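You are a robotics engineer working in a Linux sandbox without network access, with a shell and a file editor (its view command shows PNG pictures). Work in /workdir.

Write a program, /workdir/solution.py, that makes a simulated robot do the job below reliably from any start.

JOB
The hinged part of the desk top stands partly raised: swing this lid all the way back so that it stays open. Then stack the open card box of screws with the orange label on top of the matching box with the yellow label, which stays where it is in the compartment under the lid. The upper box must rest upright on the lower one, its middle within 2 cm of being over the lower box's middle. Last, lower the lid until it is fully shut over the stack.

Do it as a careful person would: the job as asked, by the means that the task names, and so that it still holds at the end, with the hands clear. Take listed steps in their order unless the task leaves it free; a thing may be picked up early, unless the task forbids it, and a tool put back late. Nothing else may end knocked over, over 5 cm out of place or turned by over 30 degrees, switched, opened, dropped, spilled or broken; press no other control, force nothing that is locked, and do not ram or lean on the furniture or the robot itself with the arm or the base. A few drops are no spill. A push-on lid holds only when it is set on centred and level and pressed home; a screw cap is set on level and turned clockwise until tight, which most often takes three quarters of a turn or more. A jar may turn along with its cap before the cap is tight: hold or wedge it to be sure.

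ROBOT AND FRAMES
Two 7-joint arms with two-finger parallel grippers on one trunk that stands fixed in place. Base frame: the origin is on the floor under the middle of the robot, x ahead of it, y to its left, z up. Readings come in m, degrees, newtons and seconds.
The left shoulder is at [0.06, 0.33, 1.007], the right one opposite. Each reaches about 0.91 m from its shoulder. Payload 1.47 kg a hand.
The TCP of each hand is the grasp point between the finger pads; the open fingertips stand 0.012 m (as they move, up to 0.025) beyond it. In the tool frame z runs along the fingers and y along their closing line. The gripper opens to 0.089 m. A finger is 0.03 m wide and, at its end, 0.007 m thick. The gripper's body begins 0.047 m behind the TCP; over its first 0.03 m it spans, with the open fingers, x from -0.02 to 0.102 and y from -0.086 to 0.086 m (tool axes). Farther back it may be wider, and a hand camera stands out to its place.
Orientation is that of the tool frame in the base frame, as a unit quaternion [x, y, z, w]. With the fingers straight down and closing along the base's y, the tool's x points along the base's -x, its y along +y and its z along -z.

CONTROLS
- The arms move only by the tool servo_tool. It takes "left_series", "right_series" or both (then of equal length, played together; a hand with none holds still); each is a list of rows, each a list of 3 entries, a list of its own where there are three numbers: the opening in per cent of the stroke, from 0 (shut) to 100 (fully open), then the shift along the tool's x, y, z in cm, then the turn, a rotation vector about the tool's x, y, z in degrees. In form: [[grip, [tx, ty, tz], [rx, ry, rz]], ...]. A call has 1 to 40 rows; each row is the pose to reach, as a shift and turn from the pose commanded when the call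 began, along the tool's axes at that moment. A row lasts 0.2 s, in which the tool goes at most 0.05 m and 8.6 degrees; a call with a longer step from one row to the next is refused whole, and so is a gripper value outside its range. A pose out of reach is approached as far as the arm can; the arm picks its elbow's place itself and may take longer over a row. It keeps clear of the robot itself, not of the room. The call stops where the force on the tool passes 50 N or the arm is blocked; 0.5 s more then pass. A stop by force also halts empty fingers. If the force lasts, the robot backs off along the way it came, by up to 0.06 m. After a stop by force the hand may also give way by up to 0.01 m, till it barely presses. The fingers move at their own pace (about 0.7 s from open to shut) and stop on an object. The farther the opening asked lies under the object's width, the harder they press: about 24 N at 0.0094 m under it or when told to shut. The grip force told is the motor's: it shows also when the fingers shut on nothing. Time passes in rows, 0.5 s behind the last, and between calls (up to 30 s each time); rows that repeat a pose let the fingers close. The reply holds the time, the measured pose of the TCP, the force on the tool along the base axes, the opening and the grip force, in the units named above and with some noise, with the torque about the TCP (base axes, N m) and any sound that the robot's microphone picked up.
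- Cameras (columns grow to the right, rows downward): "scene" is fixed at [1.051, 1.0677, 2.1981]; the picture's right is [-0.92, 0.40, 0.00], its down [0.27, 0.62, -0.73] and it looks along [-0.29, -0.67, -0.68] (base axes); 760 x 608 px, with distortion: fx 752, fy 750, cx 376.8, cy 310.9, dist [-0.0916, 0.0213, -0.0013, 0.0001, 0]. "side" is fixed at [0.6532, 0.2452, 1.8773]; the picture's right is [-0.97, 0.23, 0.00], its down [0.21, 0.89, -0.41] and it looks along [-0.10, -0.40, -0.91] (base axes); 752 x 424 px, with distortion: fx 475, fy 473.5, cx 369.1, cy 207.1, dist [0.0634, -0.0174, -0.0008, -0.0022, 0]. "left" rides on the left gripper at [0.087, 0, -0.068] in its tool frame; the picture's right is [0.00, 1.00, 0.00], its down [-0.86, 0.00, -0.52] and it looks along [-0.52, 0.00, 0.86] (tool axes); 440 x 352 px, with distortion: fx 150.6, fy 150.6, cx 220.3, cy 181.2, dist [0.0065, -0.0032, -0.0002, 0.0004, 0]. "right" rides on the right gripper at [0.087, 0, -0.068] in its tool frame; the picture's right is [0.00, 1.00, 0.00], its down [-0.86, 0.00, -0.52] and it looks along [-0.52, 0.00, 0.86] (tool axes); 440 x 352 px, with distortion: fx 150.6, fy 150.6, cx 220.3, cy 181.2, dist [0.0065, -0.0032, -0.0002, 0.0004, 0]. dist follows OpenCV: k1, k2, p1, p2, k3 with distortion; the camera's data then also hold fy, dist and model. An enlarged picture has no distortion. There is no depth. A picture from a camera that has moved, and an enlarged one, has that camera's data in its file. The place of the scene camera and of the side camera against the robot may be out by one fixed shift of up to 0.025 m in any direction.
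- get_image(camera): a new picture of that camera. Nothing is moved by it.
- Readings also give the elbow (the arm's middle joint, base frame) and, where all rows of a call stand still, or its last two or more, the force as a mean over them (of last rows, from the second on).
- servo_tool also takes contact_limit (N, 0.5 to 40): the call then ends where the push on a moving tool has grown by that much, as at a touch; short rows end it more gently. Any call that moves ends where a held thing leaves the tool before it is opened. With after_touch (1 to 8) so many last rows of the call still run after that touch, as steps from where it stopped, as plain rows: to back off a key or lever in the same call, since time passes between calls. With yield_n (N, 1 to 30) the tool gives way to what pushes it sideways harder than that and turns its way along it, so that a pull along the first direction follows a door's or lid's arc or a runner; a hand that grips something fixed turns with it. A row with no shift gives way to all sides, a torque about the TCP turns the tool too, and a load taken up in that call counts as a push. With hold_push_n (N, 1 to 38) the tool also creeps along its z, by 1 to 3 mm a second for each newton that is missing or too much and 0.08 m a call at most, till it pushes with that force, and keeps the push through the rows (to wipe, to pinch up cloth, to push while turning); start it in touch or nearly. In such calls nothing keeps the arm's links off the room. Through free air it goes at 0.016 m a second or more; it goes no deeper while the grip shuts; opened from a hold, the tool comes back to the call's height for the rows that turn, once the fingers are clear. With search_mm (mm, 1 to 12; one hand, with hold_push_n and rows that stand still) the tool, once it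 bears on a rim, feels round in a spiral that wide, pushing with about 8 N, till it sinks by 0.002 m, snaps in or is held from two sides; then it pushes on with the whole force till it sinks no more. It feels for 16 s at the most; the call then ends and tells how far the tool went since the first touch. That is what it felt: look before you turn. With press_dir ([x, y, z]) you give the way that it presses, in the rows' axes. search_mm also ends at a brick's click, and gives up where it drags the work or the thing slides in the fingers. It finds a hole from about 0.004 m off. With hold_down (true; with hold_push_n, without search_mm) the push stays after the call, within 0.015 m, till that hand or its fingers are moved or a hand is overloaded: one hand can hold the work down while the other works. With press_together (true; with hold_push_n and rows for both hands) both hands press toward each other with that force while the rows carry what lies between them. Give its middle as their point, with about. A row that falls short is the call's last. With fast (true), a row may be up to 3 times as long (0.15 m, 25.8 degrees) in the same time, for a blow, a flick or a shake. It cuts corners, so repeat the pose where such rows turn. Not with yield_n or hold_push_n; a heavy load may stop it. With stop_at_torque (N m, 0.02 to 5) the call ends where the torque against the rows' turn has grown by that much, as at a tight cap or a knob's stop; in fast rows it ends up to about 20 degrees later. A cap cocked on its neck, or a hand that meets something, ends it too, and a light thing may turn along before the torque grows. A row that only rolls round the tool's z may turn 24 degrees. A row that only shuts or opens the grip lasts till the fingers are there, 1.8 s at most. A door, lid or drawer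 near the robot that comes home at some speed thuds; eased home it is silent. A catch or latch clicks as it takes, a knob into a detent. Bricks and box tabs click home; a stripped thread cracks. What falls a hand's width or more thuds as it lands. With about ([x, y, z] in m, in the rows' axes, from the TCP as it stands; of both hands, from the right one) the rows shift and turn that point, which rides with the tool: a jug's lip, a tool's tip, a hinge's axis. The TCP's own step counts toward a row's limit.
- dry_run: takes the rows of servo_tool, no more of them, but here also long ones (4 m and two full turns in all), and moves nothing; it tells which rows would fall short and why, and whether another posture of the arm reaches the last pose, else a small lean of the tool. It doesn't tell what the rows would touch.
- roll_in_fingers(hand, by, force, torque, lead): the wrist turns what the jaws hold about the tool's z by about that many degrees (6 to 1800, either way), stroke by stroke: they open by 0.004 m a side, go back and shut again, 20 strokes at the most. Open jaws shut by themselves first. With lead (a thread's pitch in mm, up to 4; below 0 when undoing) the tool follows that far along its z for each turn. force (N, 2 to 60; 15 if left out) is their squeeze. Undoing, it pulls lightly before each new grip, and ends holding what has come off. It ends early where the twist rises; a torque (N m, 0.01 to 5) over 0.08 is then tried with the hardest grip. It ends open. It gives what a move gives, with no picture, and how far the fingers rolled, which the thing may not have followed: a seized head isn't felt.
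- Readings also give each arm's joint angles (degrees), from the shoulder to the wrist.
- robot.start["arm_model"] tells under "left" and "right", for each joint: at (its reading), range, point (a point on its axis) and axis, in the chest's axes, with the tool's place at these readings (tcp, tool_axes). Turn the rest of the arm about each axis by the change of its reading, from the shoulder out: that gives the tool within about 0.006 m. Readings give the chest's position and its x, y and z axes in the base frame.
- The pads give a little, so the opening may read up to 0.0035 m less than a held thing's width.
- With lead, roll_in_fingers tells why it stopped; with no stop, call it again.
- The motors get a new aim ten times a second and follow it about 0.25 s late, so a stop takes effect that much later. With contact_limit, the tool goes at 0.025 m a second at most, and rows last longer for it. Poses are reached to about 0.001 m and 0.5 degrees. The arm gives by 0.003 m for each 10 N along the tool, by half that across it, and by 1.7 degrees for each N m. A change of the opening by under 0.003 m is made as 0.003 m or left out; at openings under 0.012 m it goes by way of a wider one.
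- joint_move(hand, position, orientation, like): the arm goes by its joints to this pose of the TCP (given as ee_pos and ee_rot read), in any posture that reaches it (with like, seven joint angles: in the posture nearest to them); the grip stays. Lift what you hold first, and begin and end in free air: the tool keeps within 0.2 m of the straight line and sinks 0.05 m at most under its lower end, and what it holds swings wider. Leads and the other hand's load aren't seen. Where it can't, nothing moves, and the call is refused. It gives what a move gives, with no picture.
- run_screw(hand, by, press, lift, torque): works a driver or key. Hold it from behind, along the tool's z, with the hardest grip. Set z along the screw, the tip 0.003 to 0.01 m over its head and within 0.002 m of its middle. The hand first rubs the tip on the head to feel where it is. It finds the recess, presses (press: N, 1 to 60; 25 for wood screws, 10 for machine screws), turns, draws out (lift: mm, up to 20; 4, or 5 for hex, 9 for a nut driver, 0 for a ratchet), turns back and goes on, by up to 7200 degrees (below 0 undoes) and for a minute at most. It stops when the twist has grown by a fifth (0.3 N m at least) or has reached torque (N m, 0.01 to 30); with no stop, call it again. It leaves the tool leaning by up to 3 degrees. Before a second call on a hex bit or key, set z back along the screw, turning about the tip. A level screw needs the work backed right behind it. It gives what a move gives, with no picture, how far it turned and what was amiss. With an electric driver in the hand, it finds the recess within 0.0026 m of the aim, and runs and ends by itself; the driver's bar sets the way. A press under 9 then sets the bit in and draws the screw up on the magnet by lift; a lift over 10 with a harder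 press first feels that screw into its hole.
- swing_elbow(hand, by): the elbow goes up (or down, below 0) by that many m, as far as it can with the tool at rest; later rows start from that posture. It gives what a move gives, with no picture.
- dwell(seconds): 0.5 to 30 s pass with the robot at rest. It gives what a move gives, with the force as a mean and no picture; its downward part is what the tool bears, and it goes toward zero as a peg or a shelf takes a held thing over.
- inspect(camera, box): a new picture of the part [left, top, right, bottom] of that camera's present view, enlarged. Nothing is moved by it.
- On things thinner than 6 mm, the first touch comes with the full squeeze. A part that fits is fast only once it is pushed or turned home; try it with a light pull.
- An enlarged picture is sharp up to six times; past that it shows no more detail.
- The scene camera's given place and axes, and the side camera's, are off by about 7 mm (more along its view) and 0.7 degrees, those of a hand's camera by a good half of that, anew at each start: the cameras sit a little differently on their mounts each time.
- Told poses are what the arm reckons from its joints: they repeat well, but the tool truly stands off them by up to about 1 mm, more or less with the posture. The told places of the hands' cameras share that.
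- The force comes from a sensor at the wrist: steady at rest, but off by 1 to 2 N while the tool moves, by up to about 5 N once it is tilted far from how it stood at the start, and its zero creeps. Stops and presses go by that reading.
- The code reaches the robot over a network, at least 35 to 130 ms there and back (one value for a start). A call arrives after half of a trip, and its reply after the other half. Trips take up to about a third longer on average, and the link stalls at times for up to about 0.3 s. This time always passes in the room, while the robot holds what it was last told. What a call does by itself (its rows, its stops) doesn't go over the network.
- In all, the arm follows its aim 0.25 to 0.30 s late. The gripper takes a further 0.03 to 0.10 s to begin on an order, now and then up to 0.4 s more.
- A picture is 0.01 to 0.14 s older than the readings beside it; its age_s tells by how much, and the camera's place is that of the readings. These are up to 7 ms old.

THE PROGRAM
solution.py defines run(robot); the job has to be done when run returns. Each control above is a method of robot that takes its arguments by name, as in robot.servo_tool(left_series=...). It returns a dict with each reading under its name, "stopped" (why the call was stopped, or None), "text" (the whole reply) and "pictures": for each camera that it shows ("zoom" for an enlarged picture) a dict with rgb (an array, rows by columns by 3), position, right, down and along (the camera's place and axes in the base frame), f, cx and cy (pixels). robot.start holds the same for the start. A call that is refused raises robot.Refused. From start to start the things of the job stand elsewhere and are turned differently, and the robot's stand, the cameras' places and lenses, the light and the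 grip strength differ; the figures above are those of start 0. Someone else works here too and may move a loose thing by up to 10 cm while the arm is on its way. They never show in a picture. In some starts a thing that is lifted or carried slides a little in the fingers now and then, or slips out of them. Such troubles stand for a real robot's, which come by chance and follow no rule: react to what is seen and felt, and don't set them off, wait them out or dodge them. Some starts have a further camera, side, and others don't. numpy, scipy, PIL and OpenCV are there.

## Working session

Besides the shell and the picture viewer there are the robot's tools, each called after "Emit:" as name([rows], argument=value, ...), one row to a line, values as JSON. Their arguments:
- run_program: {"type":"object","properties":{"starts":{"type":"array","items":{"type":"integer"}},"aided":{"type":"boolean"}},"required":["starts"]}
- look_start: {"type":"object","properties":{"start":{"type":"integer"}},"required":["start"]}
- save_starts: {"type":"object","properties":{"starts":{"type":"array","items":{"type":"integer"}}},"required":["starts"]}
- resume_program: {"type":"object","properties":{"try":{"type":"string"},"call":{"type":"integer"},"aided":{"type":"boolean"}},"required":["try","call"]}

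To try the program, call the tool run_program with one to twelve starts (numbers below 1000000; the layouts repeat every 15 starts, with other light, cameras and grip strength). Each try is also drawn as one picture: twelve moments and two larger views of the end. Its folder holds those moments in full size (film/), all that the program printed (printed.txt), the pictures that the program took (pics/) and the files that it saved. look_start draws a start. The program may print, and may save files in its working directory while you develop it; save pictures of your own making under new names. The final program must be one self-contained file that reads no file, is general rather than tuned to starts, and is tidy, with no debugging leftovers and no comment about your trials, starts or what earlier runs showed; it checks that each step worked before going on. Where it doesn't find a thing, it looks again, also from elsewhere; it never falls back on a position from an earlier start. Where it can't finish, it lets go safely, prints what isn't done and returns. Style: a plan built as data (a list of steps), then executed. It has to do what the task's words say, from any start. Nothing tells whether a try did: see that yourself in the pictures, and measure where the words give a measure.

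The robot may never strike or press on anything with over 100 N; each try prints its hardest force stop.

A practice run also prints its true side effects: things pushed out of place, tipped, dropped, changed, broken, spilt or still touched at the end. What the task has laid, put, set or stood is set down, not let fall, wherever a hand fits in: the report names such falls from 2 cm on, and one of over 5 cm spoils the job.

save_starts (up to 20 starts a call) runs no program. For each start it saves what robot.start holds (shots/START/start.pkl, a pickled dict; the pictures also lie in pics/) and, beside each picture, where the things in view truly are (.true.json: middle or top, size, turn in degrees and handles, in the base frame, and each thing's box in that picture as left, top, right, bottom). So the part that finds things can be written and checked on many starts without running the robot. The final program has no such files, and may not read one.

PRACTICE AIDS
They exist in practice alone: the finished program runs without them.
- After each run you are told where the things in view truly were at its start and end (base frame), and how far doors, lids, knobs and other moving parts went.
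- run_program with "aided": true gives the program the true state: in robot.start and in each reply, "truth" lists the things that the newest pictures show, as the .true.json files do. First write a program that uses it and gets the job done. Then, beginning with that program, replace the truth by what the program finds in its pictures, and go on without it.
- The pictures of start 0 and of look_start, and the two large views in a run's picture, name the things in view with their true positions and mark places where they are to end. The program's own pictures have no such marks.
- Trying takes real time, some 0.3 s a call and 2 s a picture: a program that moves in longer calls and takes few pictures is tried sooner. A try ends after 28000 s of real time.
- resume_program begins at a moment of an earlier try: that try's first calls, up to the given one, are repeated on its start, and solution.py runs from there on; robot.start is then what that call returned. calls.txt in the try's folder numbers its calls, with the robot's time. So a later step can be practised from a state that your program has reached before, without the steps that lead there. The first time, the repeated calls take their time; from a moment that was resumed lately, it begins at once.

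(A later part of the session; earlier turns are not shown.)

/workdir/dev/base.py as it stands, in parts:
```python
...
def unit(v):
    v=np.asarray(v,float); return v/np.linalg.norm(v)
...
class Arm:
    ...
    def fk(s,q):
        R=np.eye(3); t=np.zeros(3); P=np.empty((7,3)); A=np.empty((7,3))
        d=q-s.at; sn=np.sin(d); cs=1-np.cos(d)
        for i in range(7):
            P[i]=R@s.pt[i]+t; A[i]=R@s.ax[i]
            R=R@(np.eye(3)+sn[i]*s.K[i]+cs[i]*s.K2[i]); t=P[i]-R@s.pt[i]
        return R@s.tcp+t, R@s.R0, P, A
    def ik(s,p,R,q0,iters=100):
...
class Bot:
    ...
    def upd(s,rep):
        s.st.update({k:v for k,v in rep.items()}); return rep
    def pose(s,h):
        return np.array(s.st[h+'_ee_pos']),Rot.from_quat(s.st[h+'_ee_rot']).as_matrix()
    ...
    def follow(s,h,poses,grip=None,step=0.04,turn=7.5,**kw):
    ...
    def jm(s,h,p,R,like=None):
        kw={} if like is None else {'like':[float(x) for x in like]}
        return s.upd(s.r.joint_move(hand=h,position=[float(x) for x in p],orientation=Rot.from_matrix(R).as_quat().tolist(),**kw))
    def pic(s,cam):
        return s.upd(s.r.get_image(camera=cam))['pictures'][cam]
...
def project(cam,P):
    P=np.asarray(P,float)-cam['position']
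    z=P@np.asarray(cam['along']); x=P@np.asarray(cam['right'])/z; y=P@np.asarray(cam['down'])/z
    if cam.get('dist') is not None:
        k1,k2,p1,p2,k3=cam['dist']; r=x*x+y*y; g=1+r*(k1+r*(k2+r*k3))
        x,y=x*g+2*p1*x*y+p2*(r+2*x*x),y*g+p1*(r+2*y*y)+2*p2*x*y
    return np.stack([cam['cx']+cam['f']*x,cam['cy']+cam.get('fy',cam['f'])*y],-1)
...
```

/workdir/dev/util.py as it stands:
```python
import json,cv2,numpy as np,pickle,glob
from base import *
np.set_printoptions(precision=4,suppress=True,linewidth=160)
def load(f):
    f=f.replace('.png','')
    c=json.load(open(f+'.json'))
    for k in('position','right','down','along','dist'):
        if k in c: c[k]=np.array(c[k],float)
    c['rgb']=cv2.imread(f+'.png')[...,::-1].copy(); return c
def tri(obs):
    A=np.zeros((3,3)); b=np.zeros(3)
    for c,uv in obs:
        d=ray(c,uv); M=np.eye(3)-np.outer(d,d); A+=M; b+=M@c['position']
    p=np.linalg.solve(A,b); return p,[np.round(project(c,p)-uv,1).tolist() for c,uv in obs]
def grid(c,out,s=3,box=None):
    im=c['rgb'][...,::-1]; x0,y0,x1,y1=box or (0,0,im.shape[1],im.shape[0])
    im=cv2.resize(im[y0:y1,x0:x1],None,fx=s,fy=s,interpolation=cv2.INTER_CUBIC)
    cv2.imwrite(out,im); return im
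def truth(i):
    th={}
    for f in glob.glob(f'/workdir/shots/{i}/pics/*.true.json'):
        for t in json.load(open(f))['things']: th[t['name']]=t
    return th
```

```bash
cd /workdir && cat > /tmp/t.py <<'E'
import sys; sys.path.insert(0,'/workdir/dev')
from util import *
s=pickle.load(open('/workdir/shots/0/start.pkl','rb'))
A=Arm(s,'right')
def lidpose(px,y,al,psi,side,depth=0.02):
    a=np.radians(al); u=np.array([-np.cos(a),0,np.sin(a)]); v=np.array([np.sin(a),0,np.cos(a)])
    tip=np.array([px,y,0.731])+0.540*u-0.133*v
    g=np.radians(14); z=v*np.cos(g)-u*np.sin(g)
    p=tip+depth*z
    ps=np.radians(psi); Y=np.array([0,1.,0])
    zz=z*np.cos(ps)+Y*np.sin(ps); x=side*(Y*np.cos(ps)-z*np.sin(ps))
    return p,np.column_stack([x,np.cross(zz,x),zz])
rng=np.random.default_rng(0)
for px,cy in[(0.953,-0.13),(1.103,-0.28)]:
  for y in (-0.40,-0.25,-0.1,0.0):
    for psi in (0,20):
      side=1 if psi==0 else -1
      for side in (1,-1):
        best=[]
        for t in range(12):
            q0=np.radians([rng.uniform(-90,90),rng.uniform(-30,70),rng.uniform(-100,100),100,rng.uniform(-150,150),rng.uniform(-70,100),rng.uniform(-150,150)])
            q,ok=A.ik(*lidpose(px,y,38,psi,side),q0)
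            if not ok: continue
            Q=[q]; 
            for al in list(range(42,81,4))+[80]:
                q,ok=A.ik(*lidpose(px,y,al,psi,side),q); Q.append(q)
                if not ok: break
            if not ok: continue
            Q=np.array(Q); m=np.degrees(np.minimum(Q-A.lim[:,0],A.lim[:,1]-Q).min())
            best.append((m,np.degrees(Q[0]).round(),np.degrees(Q[-1]).round(),A.fk(Q[0])[2][3].round(2)))
        best.sort(key=lambda x:-x[0])
        print(px,y,psi,side,len(best),*(best[0] if best else []))
E
python3 /tmp/t.py | sed 's/\. /  /g; s/  */ /g'
```

```text
0.953 -0.4 0 1 6 8.671095538595866 [ -5 33 -14 165 165 147 93.] [ 4 9 -8 90 141 6 129.] [ 0.26 -0.36 1.23]
0.953 -0.4 0 -1 3 9.977530305250829 [-84 97 47 147 -83 -85 24.] [-65 43 95 101 47 -36 3.] [ 0.13 -0.61 0.93]
0.953 -0.4 20 1 2 12.919050854085793 [ -3 36 -35 156 128 145 84.] [ 17 9 -31 97 108 36 162.] [ 0.27 -0.37 1.22]
0.953 -0.4 20 -1 8 22.5230244297625 [ -38 30 -6 153 111 129 -107.] [-23 8 13 96 105 31 -20.] [ 0.21 -0.45 1.24]
0.953 -0.25 0 1 8 9.961648362829148 [ 21 32 7 164 -149 143 96.] [ 15 9 -12 89 -142 5 54.] [ 0.24 -0.25 1.23]
0.953 -0.25 0 -1 6 10.243239065801639 [ 17 32 9 164 -152 144 -86.] [ 10 9 -7 89 -141 5 -128.] [ 0.25 -0.26 1.23]
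0.953 -0.25 20 1 5 1.7188733853924711 [ -56 85 45 147 -77 -93 -164.] [ -60 36 87 107 21 -21 -144.] [ 0.25 -0.56 0.99]
0.953 -0.25 20 -1 7 13.48193393504749 [ -14 28 3 164 136 134 -116.] [-11 8 21 94 122 13 -35.] [ 0.24 -0.37 1.24]
0.953 -0.1 0 1 12 29.016361153950335 [ 29 36 22 149 -139 139 80.] [ 10 14 12 88 -111 23 21.] [ 0.23 -0.21 1.22]
0.953 -0.1 0 -1 5 28.690586833976397 [ 89 40 -30 145 -111 111 -81.] [ 68 26 -66 85 -100 3 -146.] [ 0.09 -0.11 1.2 ]
0.953 -0.1 20 1 4 2.297373680442809 [-87 -92 127 139 68 -93 -39.] [-119 -41 99 89 -49 -41 -2.] [ 0.09 -0.04 0.96]
0.953 -0.1 20 -1 6 1.7188733853924711 [-33 103 59 139 -68 -93 -6.] [-22 68 112 83 43 -55 -30.] [ 0.32 -0.44 0.91]
0.953 0.0 0 1 6 45.578068880041116 [ 99 47 -35 130 -106 102 88.] [ 63 29 -48 78 -80 16 13.] [ 0.05 -0.09 1.18]
0.953 0.0 0 -1 3 9.041165463009298 [ 65 39 -2 132 -122 122 -99.] [ 40 23 -14 77 -95 27 -166.] [ 0.16 -0.13 1.2 ]
0.953 0.0 20 1 7 11.303798148500125 [-80 -89 127 126 70 -84 -58.] [-120 -33 125 87 -31 -21 -33.] [ 0.05 -0.03 0.98]
0.953 0.0 20 -1 3 1.7188733853924711 [-14 110 69 125 -63 -93 -11.] [ 3 74 120 62 30 -60 -42.] [ 0.33 -0.35 0.89]
1.103 -0.4 0 1 3 1.7188733853924711 [ -56 87 53 115 -60 -93 -137.] [ -8 44 16 54 48 -6 -149.] [ 0.26 -0.55 0.99]
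1.103 -0.4 0 -1 8 5.164727485714794 [-28 37 13 139 158 121 -97.] [-3 44 6 50 65 -2 21.] [ 0.26 -0.42 1.21]
1.103 -0.4 20 1 2 23.949434285173837 [ 112 -91 -126 109 -87 -71 -122.] [ 142 -69 -95 51 -43 15 -116.] [ 0.21 -0.59 0.97]
1.103 -0.4 20 -1 7 33.89292034317157 [-28 37 2 132 133 117 -96.] [-8 44 0 47 84 28 5.] [ 0.25 -0.43 1.21]
1.103 -0.25 0 1 2 7.037064771238011 [ 38 39 -20 138 -152 118 101.] [ 4 45 -7 50 -65 -2 -20.] [ 0.25 -0.21 1.2 ]
1.103 -0.25 0 -1 4 2.9637639721248727 [-41 102 65 115 -61 -92 19.] [ 27 52 -36 50 68 -1 50.] [ 0.3 -0.48 0.92]
1.103 -0.25 20 1 4 20.87671603136863 [ -53 96 58 118 -74 -74 -148.] [ -17 49 47 58 21 -2 -143.] [ 0.27 -0.53 0.95]
1.103 -0.25 20 -1 6 17.92404600171129 [ -27 37 21 137 141 112 -112.] [-4 44 23 51 64 6 11.] [ 0.26 -0.41 1.21]
1.103 -0.1 0 1 9 24.877862908114388 [ 49 42 -13 126 -141 112 88.] [ 16 57 -1 29 -62 17 -27.] [ 0.22 -0.16 1.19]
1.103 -0.1 0 -1 1 1.7188733853924711 [ 61 78 -38 98 60 -93 107.] [ 34 68 -68 33 42 12 108.] [ 0.23 -0.09 1.03]
1.103 -0.1 20 1 2 1.7188733853924711 [ -20 86 53 108 -50 -93 -151.] [ 20 57 -5 34 47 5 -132.] [ 0.35 -0.39 1 ]
1.103 -0.1 20 -1 3 1.7188733853924711 [-20 86 53 107 -50 -93 29.] [20 57 -5 34 47 4 48.] [ 0.35 -0.39 1 ]
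1.103 0.0 0 1 0
1.103 0.0 0 -1 0
1.103 0.0 20 1 0
1.103 0.0 20 -1 0
```

```bash
cd /workdir && cat > dev/wire.py <<'E'
from util import *
G=dict(hw=0.300,top=0.021,th=0.018,knee=0.511,tu=0.549,tv=-0.131,back=0.0,
 wi=0.303,wo=0.321,wz=0.752,wx=-0.53,fx=-0.525,fz=0.64,fl=0.6,bx=-0.52,bz=0.75)
def lidpts(al,g=G):
    a=np.radians(al); u=np.array([-np.cos(a),0,np.sin(a)]); v=np.array([np.sin(a),0,np.cos(a)])
    d=unit([g['tu']-g['knee'],g['tv']-g['top']]); n=np.array([d[1],-d[0]])
    ti=np.array([g['tu'],g['tv']])+g['th']*n
    ki=ti-d*((ti[1]-(g['top']-g['th']))/d[1])
    prof=[(g['back'],g['top']),(g['knee'],g['top']),(g['tu'],g['tv']),ti,ki,(g['back'],g['top']-g['th'])]
    return np.array([[0,0,0.731]+a*u+b*v for a,b in prof])
def segs(al,g=G):
    P=lidpts(al,g); Y=np.array([0,g['hw'],0]); S=[]
    for i in range(6):
        S.append((P[i]-Y,P[i]+Y))
        for s in(1,-1): S.append((P[i]+s*Y,P[(i+1)%6]+s*Y))
    for s in(1,-1):
        for w in('wi','wo'):
            S.append(([g['wx'],s*g[w],g['wz']],[0.2,s*g[w],g['wz']])); S.append(([g['wx'],s*g[w],g['wz']],[g['wx'],s*g[w],0.5]))
    for x in(g['fx'],g['fx']+.018): S.append(([x,-g['wi'],g['fz']],[x,g['wi'],g['fz']]))
    S.append(([g['bx'],g['wo'],g['bz']],[g['bx'],1.5,g['bz']]))
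    return np.array(S,float)
def draw(c,S,s=2,box=None,col=(255,255,0)):
    im=c['rgb'][...,::-1]; x0,y0,x1,y1=box or (0,0,im.shape[1],im.shape[0])
    im=cv2.resize(im[y0:y1,x0:x1],None,fx=s,fy=s,interpolation=cv2.INTER_CUBIC)
    for a,b in S:
        P=a+(b-a)*np.linspace(0,1,int(np.linalg.norm(b-a)/0.006)+2)[:,None]
        D=P-c['position']; ok=(D@c['along'])>0.45*np.linalg.norm(D,axis=1)
        if not ok.any(): continue
        for u,v in (project(c,P[ok])-[x0,y0]+.5)*s-.5: cv2.circle(im,(int(round(u)),int(round(v))),0,col,-1)
    return im
E
cat > /tmp/t.py <<'E'
import sys; sys.path.insert(0,'/workdir/dev')
from wire import *
d='/workdir/runs/002_start0/pics/'
S=segs(38)+[1.103,-0.28,0]
ims=[draw(load(d+n),S,2,(0,0,440,300)) for n in('001_zoom','008_zoom','011_zoom','015_zoom')]
cv2.imwrite('/tmp/a.png',np.vstack([np.hstack(ims[:2]),np.hstack(ims[2:])]))
E
python3 /tmp/t.py
```

```text
(no output)
```

View /tmp/a.png

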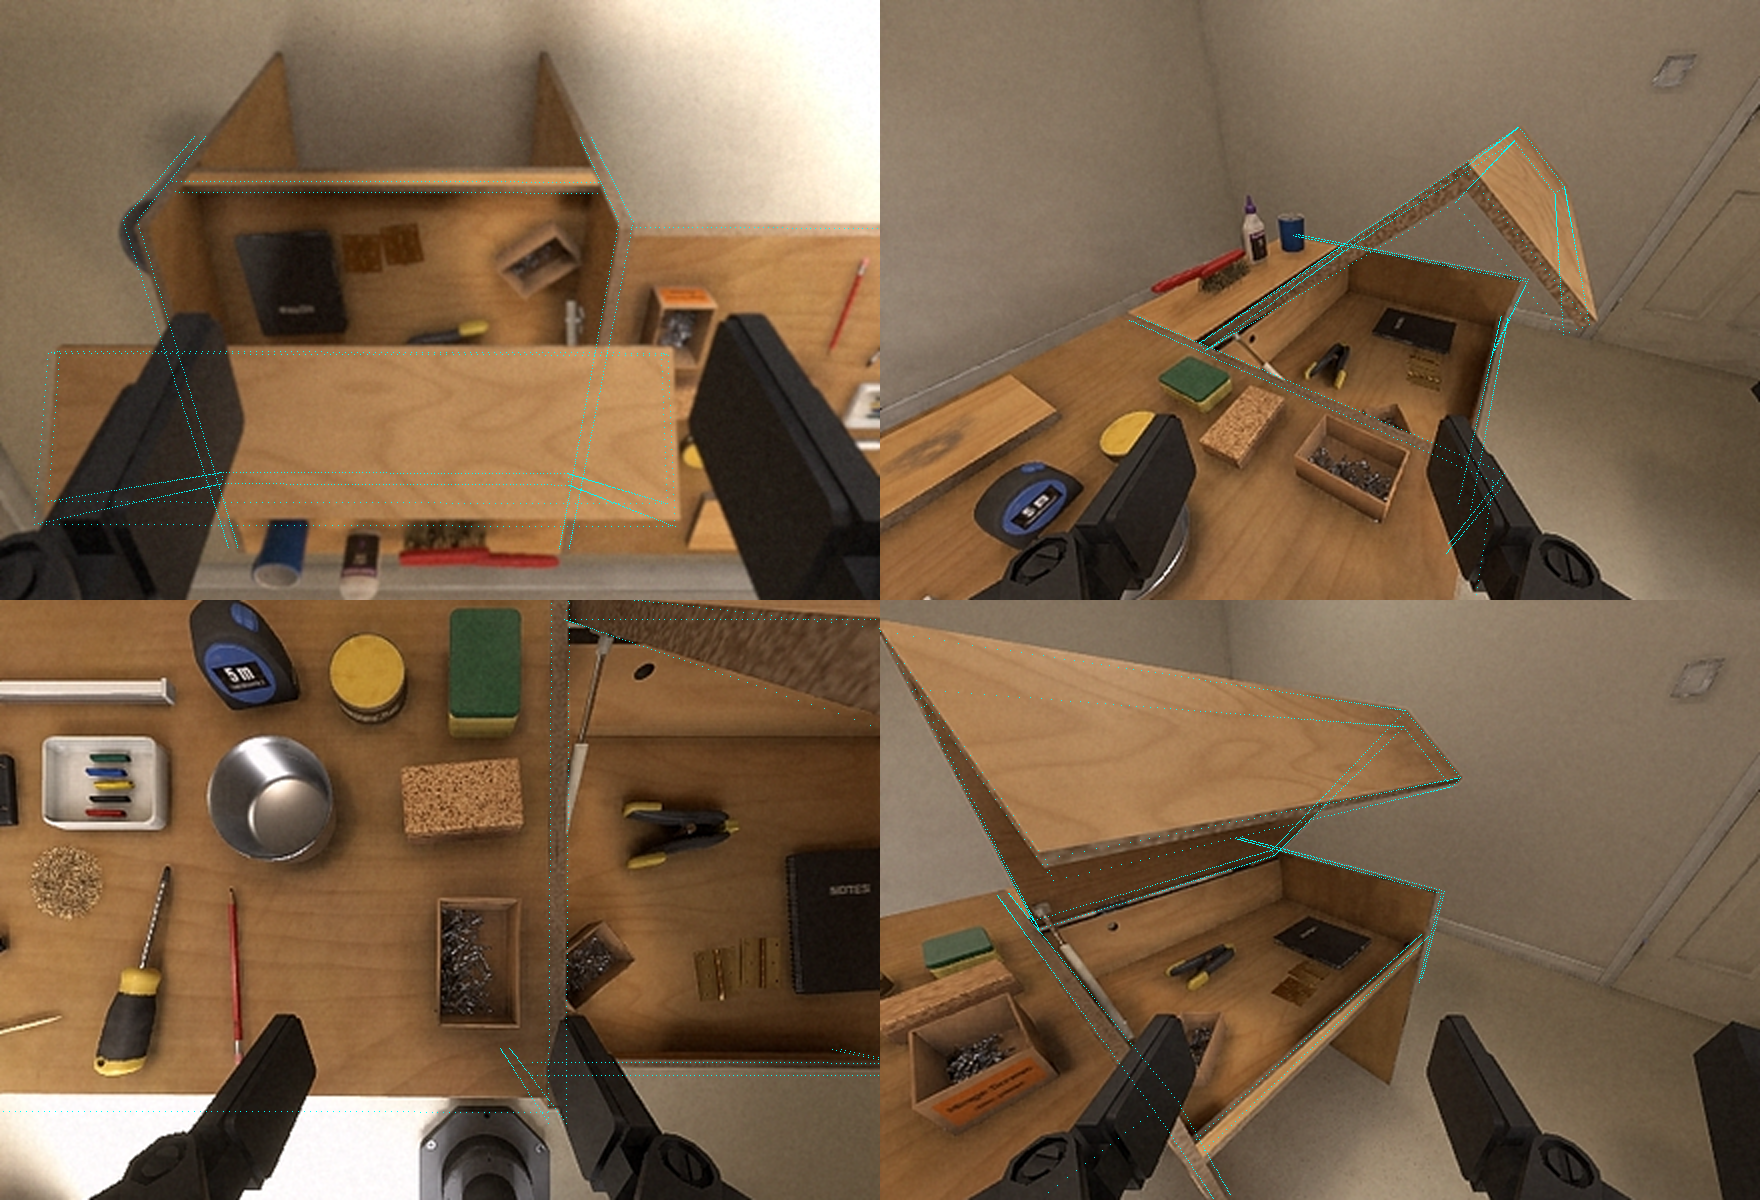

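```bash
cd /workdir && cat > dev/e2.py <<'E'
def lidpose(px,y,al,depth=0.02,off=0.0,rel=0.0):
    a=np.radians(al); u=np.array([-np.cos(a),0,np.sin(a)]); v=np.array([np.sin(a),0,np.cos(a)])
    tip=np.array([px,y,0.731])+0.540*u-0.133*v
    g=np.radians(14); z=v*np.cos(g)-u*np.sin(g); n=v*np.sin(g)+u*np.cos(g)
    p=tip+depth*z+off*n
    g=np.radians(14-rel); z=v*np.cos(g)-u*np.sin(g)
    x=np.array([0,1.,0])
    return p,np.column_stack([x,np.cross(z,x),z])
def log(b,tag,h='right'):
    s=b.st; print(tag,s['time'],s['stopped'],'p',s[h+'_ee_pos'],'F',s[h+'_wrist_force'],'T',s[h+'_wrist_torque'],'w',s[h+'_gripper_width'],s[h+'_gripper_force'],'q',s[h+'_joint angles'],[l for l in s['text'].split('\n') if not l.startswith(('left','right','chest','time'))])
def ang(b):
    b.pic('scene'); return [t['now'] for t in b.st['truth'] if 'now' in t]
def run(robot):
    b=Bot(robot)
    t=[t for t in robot.start['truth'] if 'pivot' in t][0]; px=t['pivot'][0]; y=-0.15
    b.jm('right',[0.38,y,1.15],lidpose(px,y,70)[1],like=[49,10,-13,126,-141,80,88]); log(b,'jm')
    b.follow('right',[lidpose(px,y,38,-0.10)]); log(b,'pre'); b.pic('right')
    b.follow('right',[lidpose(px,y,38,0.02)],step=0.02); log(b,'in'); b.pic('right'); ang(b)
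    b.follow('right',[lidpose(px,y,38,0.02)]*4,grip=0); log(b,'grip'); b.pic('right')
    for a0,a1 in[(38,44),(44,50),(50,56),(56,62),(62,68),(68,74),(74,79)]:
        b.follow('right',[lidpose(px,y,a) for a in np.linspace(a0,a1,5)[1:]]); log(b,a1)
        if b.st['stopped']: break
    print(ang(b))
    b.follow('right',[lidpose(px,y,83)],contact_limit=12); log(b,'end'); print(ang(b))
    b.follow('right',[b.pose('right')]*5,grip=100); log(b,'open'); print(ang(b))
    b.upd(robot.dwell(seconds=3)); print(ang(b))
    b.follow('right',[b.pose('right')]*5,grip=0); log(b,'grip')
    for a0,a1 in[(80,70),(70,60),(60,50),(50,40),(40,30)]:
        b.follow('right',[lidpose(px,y,a) for a in np.linspace(a0,a1,7)[1:]]); log(b,a1)
        if b.st['stopped']: break
        b.follow('right',[b.pose('right')]*5,grip=60); log(b,'open'); print(ang(b))
        b.follow('right',[b.pose('right')]*5,grip=0)
E
cat dev/base.py dev/e2.py > solution.py
```

```text
(no output)
```

Emit:
run_program(starts=[0], aided=true)

```text
start 0: the program ran to its end; ended at 63 s after 43 calls; force stops 0; side effects: desk lid is still touched; picture: runs/003_start0/film.png
truly, at the start (base frame, m): hinged desk lid middle [0.863, -0.28, 0.916], turned to 38.0 degrees (shut 0.0, open 80.0); box of hinge screws middle [0.737, 0.116, 0.772], turned -90.0 degrees; box of wood screws middle [0.732, -0.054, 0.622], turned 40.0 degrees
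truly, at the end (base frame, m): hinged desk lid middle [0.838, -0.28, 0.878], turned to 29.4 degrees (shut 0.0, open 80.0); box of hinge screws middle [0.737, 0.116, 0.772], turned -90.0 degrees; box of wood screws middle [0.732, -0.054, 0.622], turned 40.0 degrees; hinge middle [0.722, -0.284, 0.603], turned -82.0 degrees; hinge middle [0.737, -0.349, 0.603], turned -90.0 degrees; lid stay tube middle [0.888, 0.006, 0.687], turned to 12.5 degrees (shut -5.0, open 60.0); lid stay rod middle [0.926, 0.006, 0.713], slid to 0.0311 (shut -0.005, open 0.16); sanding block middle [0.89, 0.13, 0.765], turned -85.0 degrees
truly, parts that move: hinged desk lid turns from 0 (shut) to 80 (open) degrees: 38 at the start, 29.4 to 79.7 on the way, 29.4 at the end; lid stay tube turns from -5 (shut) to 60 (open) degrees: 14.4 at the start, 12.5 to 15.2 on the way, 12.5 at the end; lid stay rod slides from -5 (shut) to 160 (open) mm: 45 at the start, 31.1 to 53.6 on the way, 31.1 at the end
l changed by as much as was asked; the commanded pose now lies on the row's line, as far along as the tool got p [0.909, -0.1488, 1.2416] F [0.3, -0.3, -2.9] T [0.06, -0.64, 0.12] w 0.012 23.7 q [7.7, 57.2, 13.1, 29.5, -70.0, 16.4, -31.1] ['stops so far: 1', "stopped in row 1 (right hand): the force on the tool changed by as much as was asked; the commanded pose now lies on the row's line, as far along as the tool got"]
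[79.7]
open 24.0 None p [0.9091, -0.1499, 1.2409] F [0.5, -1.3, -2.2] T [0.04, -0.33, 0.2] w 0.0888 0.0 q [7.5, 57.1, 13.6, 29.7, -69.4, 16.7, -31.7] ['stops so far: 1']
[79.7]
[79.7]
grip 30.0 None p [0.9092, -0.15, 1.2415] F [-0.9, -1.9, -1.2] T [-0.13, -0.52, 0.26] w 0.012 23.7 q [7.6, 57.2, 13.1, 29.5, -69.9, 16.3, -31.1] ['stops so far: 1']
70 31.9 None p [0.8153, -0.1507, 1.1959] F [7.5, -0.7, -1.5] T [-0.24, -0.95, 0.47] w 0.012 24.4 q [20.8, 25.1, -7.3, 80.6, -144.7, 25.5, 58.8] ['stops so far: 1']
open 34.3 None p [0.8153, -0.1506, 1.1959] F [1.2, -1.4, -2.2] T [0.0, -0.36, 0.22] w 0.0535 0.1 q [20.8, 25.1, -7.3, 80.6, -144.8, 25.6, 58.8] ['stops so far: 1']
[68.8]
60 38.2 None p [0.737, -0.1505, 1.1376] F [12.0, -1.2, -2.4] T [-0.17, -1.37, 0.25] w 0.0123 24.1 q [24.9, 14.7, -5.2, 111.4, -156.1, 55.2, 71.2] ['stops so far: 1']
open 40.6 None p [0.7369, -0.1503, 1.1381] F [1.7, -1.5, -2.0] T [-0.04, -0.37, 0.22] w 0.0529 0.1 q [24.9, 14.8, -5.1, 111.4, -156.2, 55.5, 71.3] ['stops so far: 1']
[58.7]
50 44.5 None p [0.6718, -0.1502, 1.0686] F [19.4, 1.1, -5.5] T [-0.12, -1.38, -0.06] w 0.0123 23.5 q [28.0, 17.3, -3.5, 128.9, -157.1, 84.1, 77.1] ['stops so far: 1']
open 47.3 None p [0.6717, -0.1502, 1.0689] F [1.8, -0.6, -2.5] T [-0.02, -0.47, 0.09] w 0.0529 0.1 q [28.0, 18.2, -3.5, 128.6, -157.3, 85.7, 77.4] ['stops so far: 1']
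[48.7]
40 51.2 None p [0.6206, -0.1502, 0.9914] F [30.5, 1.1, -6.7] T [-0.16, -1.41, -0.27] w 0.0129 23.2 q [30.7, 32.3, -1.8, 133.8, -153.3, 112.1, 83.7] ['stops so far: 1']
open 54.0 None p [0.6205, -0.1497, 0.9909] F [3.0, -0.7, -3.1] T [-0.05, -0.66, 0.08] w 0.054 0.0 q [30.7, 33.5, -1.8, 132.9, -153.2, 113.4, 84.0] ['stops so far: 1']
[39.1, 14.6, 0.0468]
30 58.0 None p [0.5814, -0.1505, 0.9047] F [40.0, 3.2, -6.3] T [-0.17, -1.43, -0.31] w 0.0123 23.9 q [31.8, 55.7, -0.1, 125.2, -147.6, 135.7, 90.9] ['stops so far: 1']
open 60.8 None p [0.5816, -0.1504, 0.9046] F [2.7, -0.5, -3.1] T [-0.03, -0.63, 0.06] w 0.054 0.1 q [31.9, 56.8, -0.4, 124.1, -147.5, 136.4, 90.8] ['stops so far: 1']
[29.4, 12.5, 0.0311]
```

```bash
cd /workdir/runs/003_start0; head -16 printed.txt | cut -c1-330
```

```text
jm 4.1 None p [0.3798, -0.1498, 1.1498] F [1.1, -1.2, -2.4] T [0.01, -0.38, 0.19] w 0.0888 0.1 q [40.7, -57.3, 11.6, 166.8, -106.1, 49.7, 32.1] []
pre 6.3 None p [0.5172, -0.1495, 0.8967] F [2.8, -0.7, -3.1] T [-0.05, -0.62, 0.09] w 0.0888 0.0 q [28.6, 51.1, 9.3, 138.7, -145.4, 140.2, 89.4] []
in 8.2 None p [0.6116, -0.1507, 0.971] F [2.5, -1.0, -3.1] T [-0.08, -0.59, 0.13] w 0.0888 0.0 q [27.6, 38.1, 1.4, 132.5, -154.8, 119.7, 83.8] []
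grip 9.8 None p [0.6087, -0.1497, 0.9756] F [-9.6, -2.9, 6.0] T [-0.11, -0.75, 0.05] w 0.012 23.8 q [27.8, 37.9, 1.5, 132.6, -154.4, 120.5, 83.7] []
44 11.2 None p [0.634, -0.1494, 1.02] F [-22.5, -3.5, 4.3] T [-0.31, -1.1, -0.19] w 0.012 23.6 q [26.6, 26.6, 0.5, 133.6, -157.0, 104.7, 80.4] []
50 12.7 None p [0.6736, -0.1488, 1.0729] F [-22.8, -3.0, 8.8] T [-0.33, -1.06, -0.06] w 0.012 23.9 q [24.5, 18.2, 0.0, 128.0, -158.1, 85.4, 76.5] []
56 14.1 None p [0.7112, -0.1485, 1.1146] F [-20.5, -1.8, 11.7] T [-0.56, -1.07, -0.15] w 0.012 24.3 q [22.3, 14.6, -0.6, 119.0, -158.0, 66.8, 73.3] []
62 15.5 None p [0.7529, -0.1484, 1.153] F [-18.5, -0.1, 13.3] T [-0.6, -1.01, 0.05] w 0.012 23.6 q [20.2, 16.0, -1.1, 105.6, -155.2, 49.1, 68.7] []
68 16.9 None p [0.7983, -0.1485, 1.1868] F [-15.0, 1.9, 15.5] T [-0.43, -0.93, 0.19] w 0.012 24.2 q [17.9, 21.9, -1.9, 87.7, -148.2, 31.7, 60.5] []
74 18.3 None p [0.8472, -0.1487, 1.2155] F [-14.3, 4.8, 16.0] T [-0.57, -0.9, 0.16] w 0.012 23.7 q [15.6, 33.3, -4.9, 64.3, -128.1, 14.4, 41.3] []
79 20.2 stopped in row 4 (right hand): the arm was blocked (hand on something outside); the commanded pose is now the measured one p [0.8893, -0.149, 1.2354] F [-1.8, -1.2, -2.9] T [-0.07, -0.43, 0.17] w 0.012 23.7 q [9.8, 46.1, 0.7, 45.6, -85.0, 10.0, -5.2] ['stops so far: 1', 'stopped in row 4 (right hand): the arm was blocked
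[77.9]
end 21.7 stopped in row 1 (right hand): the force on the tool changed by as much as was asked; the commanded pose now lies on the row's line, as far along as the tool got p [0.909, -0.1488, 1.2416] F [0.3, -0.3, -2.9] T [0.06, -0.64, 0.12] w 0.012 23.7 q [7.7, 57.2, 13.1, 29.5, -70.0, 16.4, -31.1] ['stops so far: 1', "stopped in
[79.7]
open 24.0 None p [0.9091, -0.1499, 1.2409] F [0.5, -1.3, -2.2] T [0.04, -0.33, 0.2] w 0.0888 0.0 q [7.5, 57.1, 13.6, 29.7, -69.4, 16.7, -31.7] ['stops so far: 1']
[79.7]
```

View /workdir/runs/003_start0/film.png

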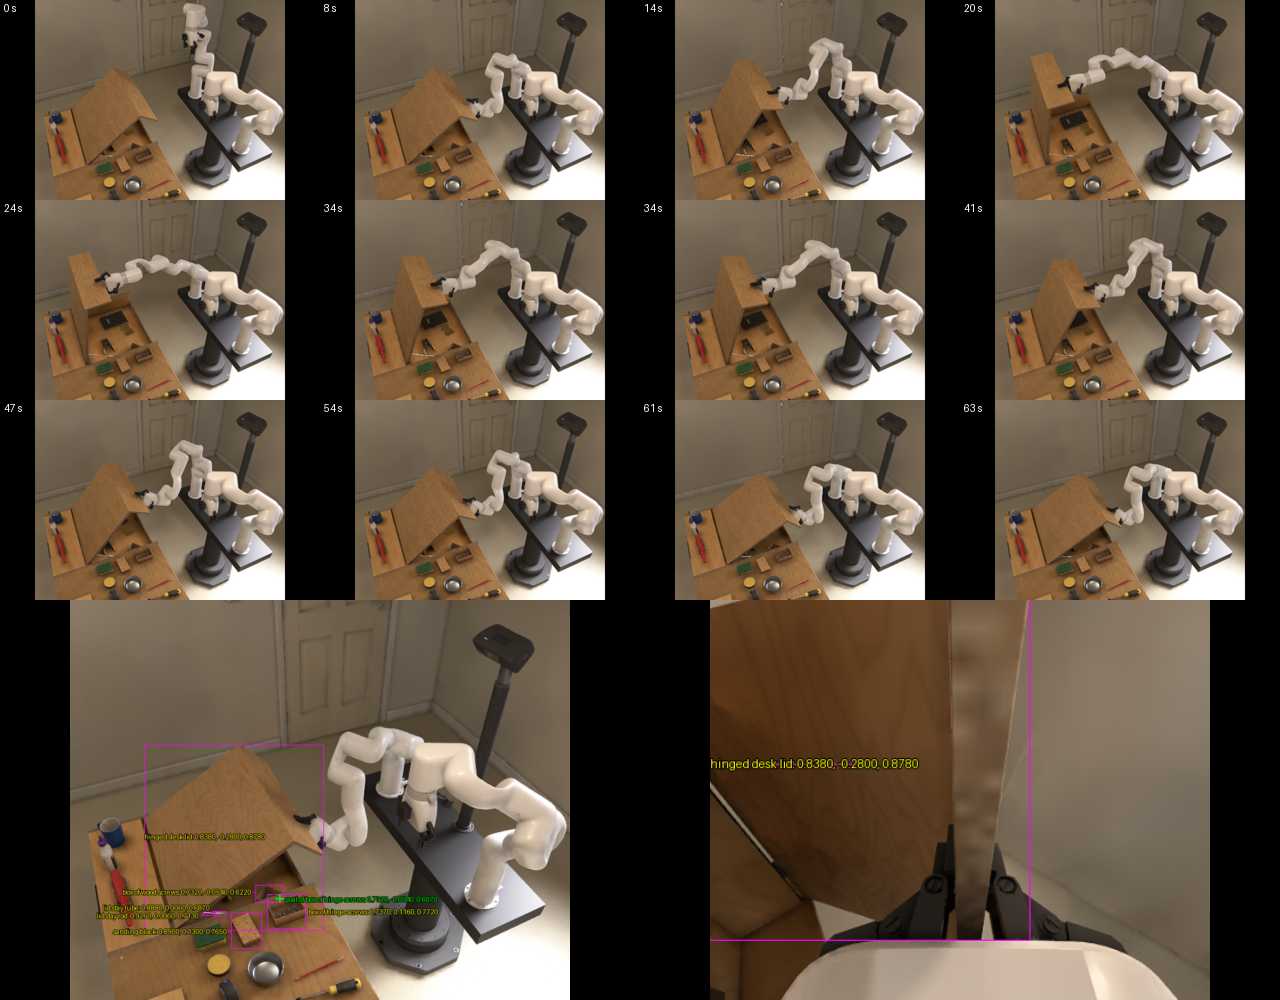

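```bash
cd /workdir && cat > /tmp/t.py <<'E'
import sys; sys.path.insert(0,'/workdir/dev')
from util import *
# rectify the gripper onto tool planes (x-z at y=0, y-z at x=0)
out=[]
for i,cam,ax in[(1,'scene',0),(4,'scene',0),(14,'scene',0),(2,'scene',1),(10,'scene',1)]:
    s=pickle.load(open(f'/workdir/shots/{i}/start.pkl','rb')); c=s['pictures'][cam]
    p=np.array(s['left_ee_pos']); R=Rot.from_quat(s['left_ee_rot']).as_matrix()
    a,z=np.meshgrid(np.arange(-0.12,0.14,0.0008),np.arange(-0.3,0.05,0.0005))
    P=p+a[...,None]*R[:,ax]+z[...,None]*R[:,2]
    uv=project(c,P).astype(np.float32); im=cv2.remap(c['rgb'][...,::-1].copy(),uv[...,0],uv[...,1],cv2.INTER_CUBIC)
    for t in np.arange(-0.1,0.14,0.05): x=int((t+0.12)/0.0008); cv2.line(im,(x,0),(x,700),(0,255,0) if abs(t)<1e-6 else (255,128,0),1)
    for t in np.arange(-0.3,0.05,0.05): y=int((t+0.3)/0.0005); cv2.line(im,(0,y),(400,y),(0,255,0) if abs(t)<1e-6 else (255,128,0),1)
    out.append(im)
cv2.imwrite('/tmp/a.png',np.hstack(out))
E
python3 /tmp/t.py
```

```text
(no output)
```

View /tmp/a.png

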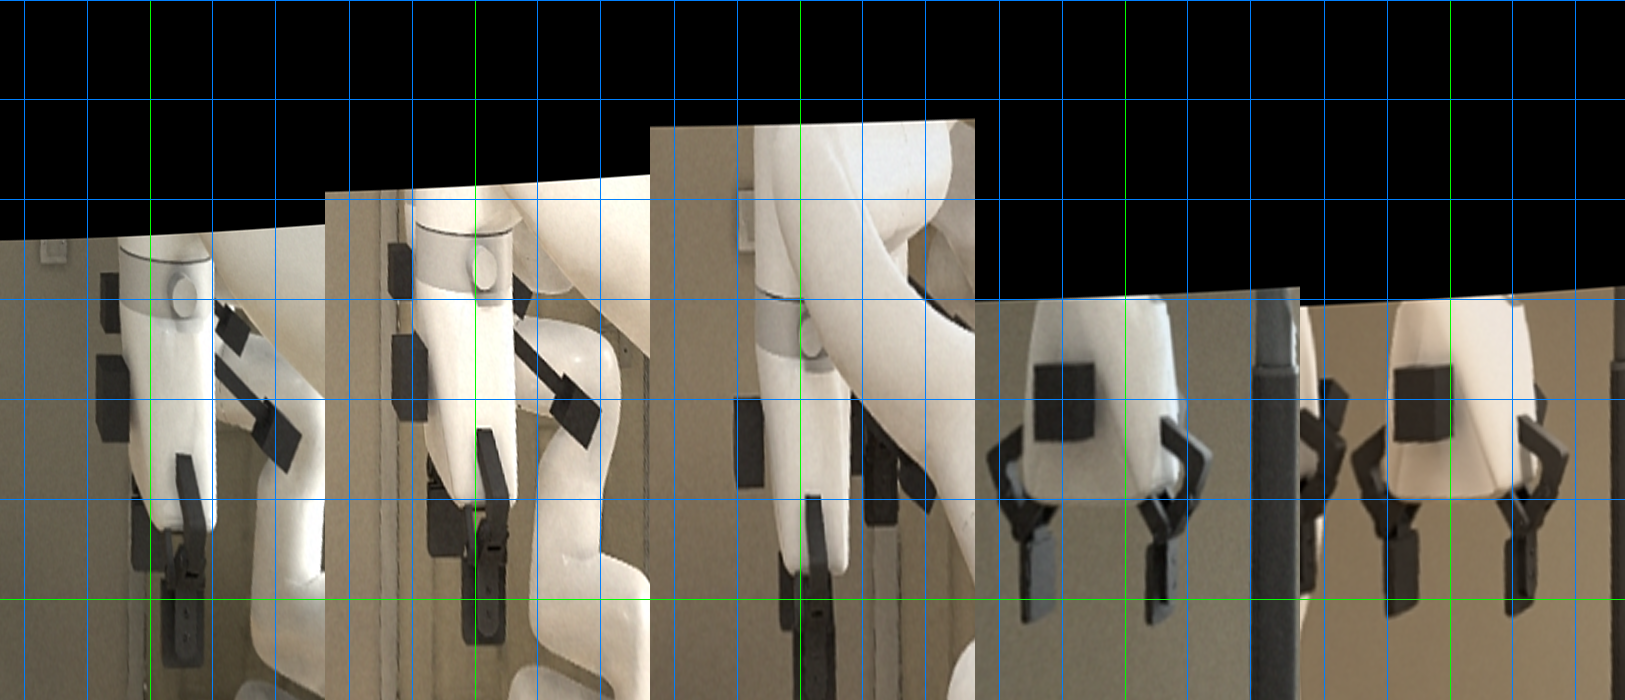

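```bash
cd /workdir && cat > /tmp/t.py <<'E'
import sys; sys.path.insert(0,'/workdir/dev')
from util import *
def balls(A,q,sgn):
    t,R,P,X=A.fk(q); z=R[:,2]; W=P[5]; j7=t-0.247*z; B=[]
    def cap(a,b,r,n):
        for k in np.linspace(0,1,n): B.append((a+(b-a)*k,r))
    cap(t-0.15*z,t-0.25*z,0.04,4); cap(j7,W,0.04,3)
    f=unit(X[4]*np.sign(X[4]@(W-P[3])))
    cap(W,W+sgn*0.065*X[5],0.04,3); cap(W+sgn*0.065*X[5],W-0.13*f+sgn*0.03*X[5],0.035,4); cap(W-0.16*f,W-0.27*f,0.042,4)
    return B
out=[]
d='/workdir/runs/002_start0/pics/'
s0=pickle.load(open(f'/workdir/shots/0/start.pkl','rb'))
items=[(s0,s0['pictures']['scene'],s0['left_joint angles'],'left'),(s0,load(d+'016_scene'),[135.1, 38.8, -87.8, 159.7, 174.8, 68.7, -139.7],'left')]
for i,cam in[(9,'scene'),(3,'scene'),(3,'side'),(6,'side')]:
    s=pickle.load(open(f'/workdir/shots/{i}/start.pkl','rb')); items.append((s,s['pictures'][cam],s['left_joint angles'],'left'))
for s,c,q,h in items:
    A=Arm(s,h); B=balls(A,np.radians(q),1); im=c['rgb'][...,::-1].copy()
    ctr=project(c,B[6][0]); k=900/c['f']*np.linalg.norm(B[6][0]-c['position'])
    M=np.array([[k,0,250-k*ctr[0]],[0,k,250-k*ctr[1]]]); im=cv2.warpAffine(im,M,(500,500),flags=cv2.INTER_CUBIC)
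    for p,r in B:
        u=(project(c,p)-ctr)*k+250; cv2.circle(im,(int(u[0]),int(u[1])),int(k*c['f']*r/((p-c['position'])@c['along'])),(255,0,0),1)
    out.append(im)
cv2.imwrite('/tmp/a.png',np.vstack([np.hstack(out[:3]),np.hstack(out[3:])]))
E
python3 /tmp/t.py
```

```text
(no output)
```

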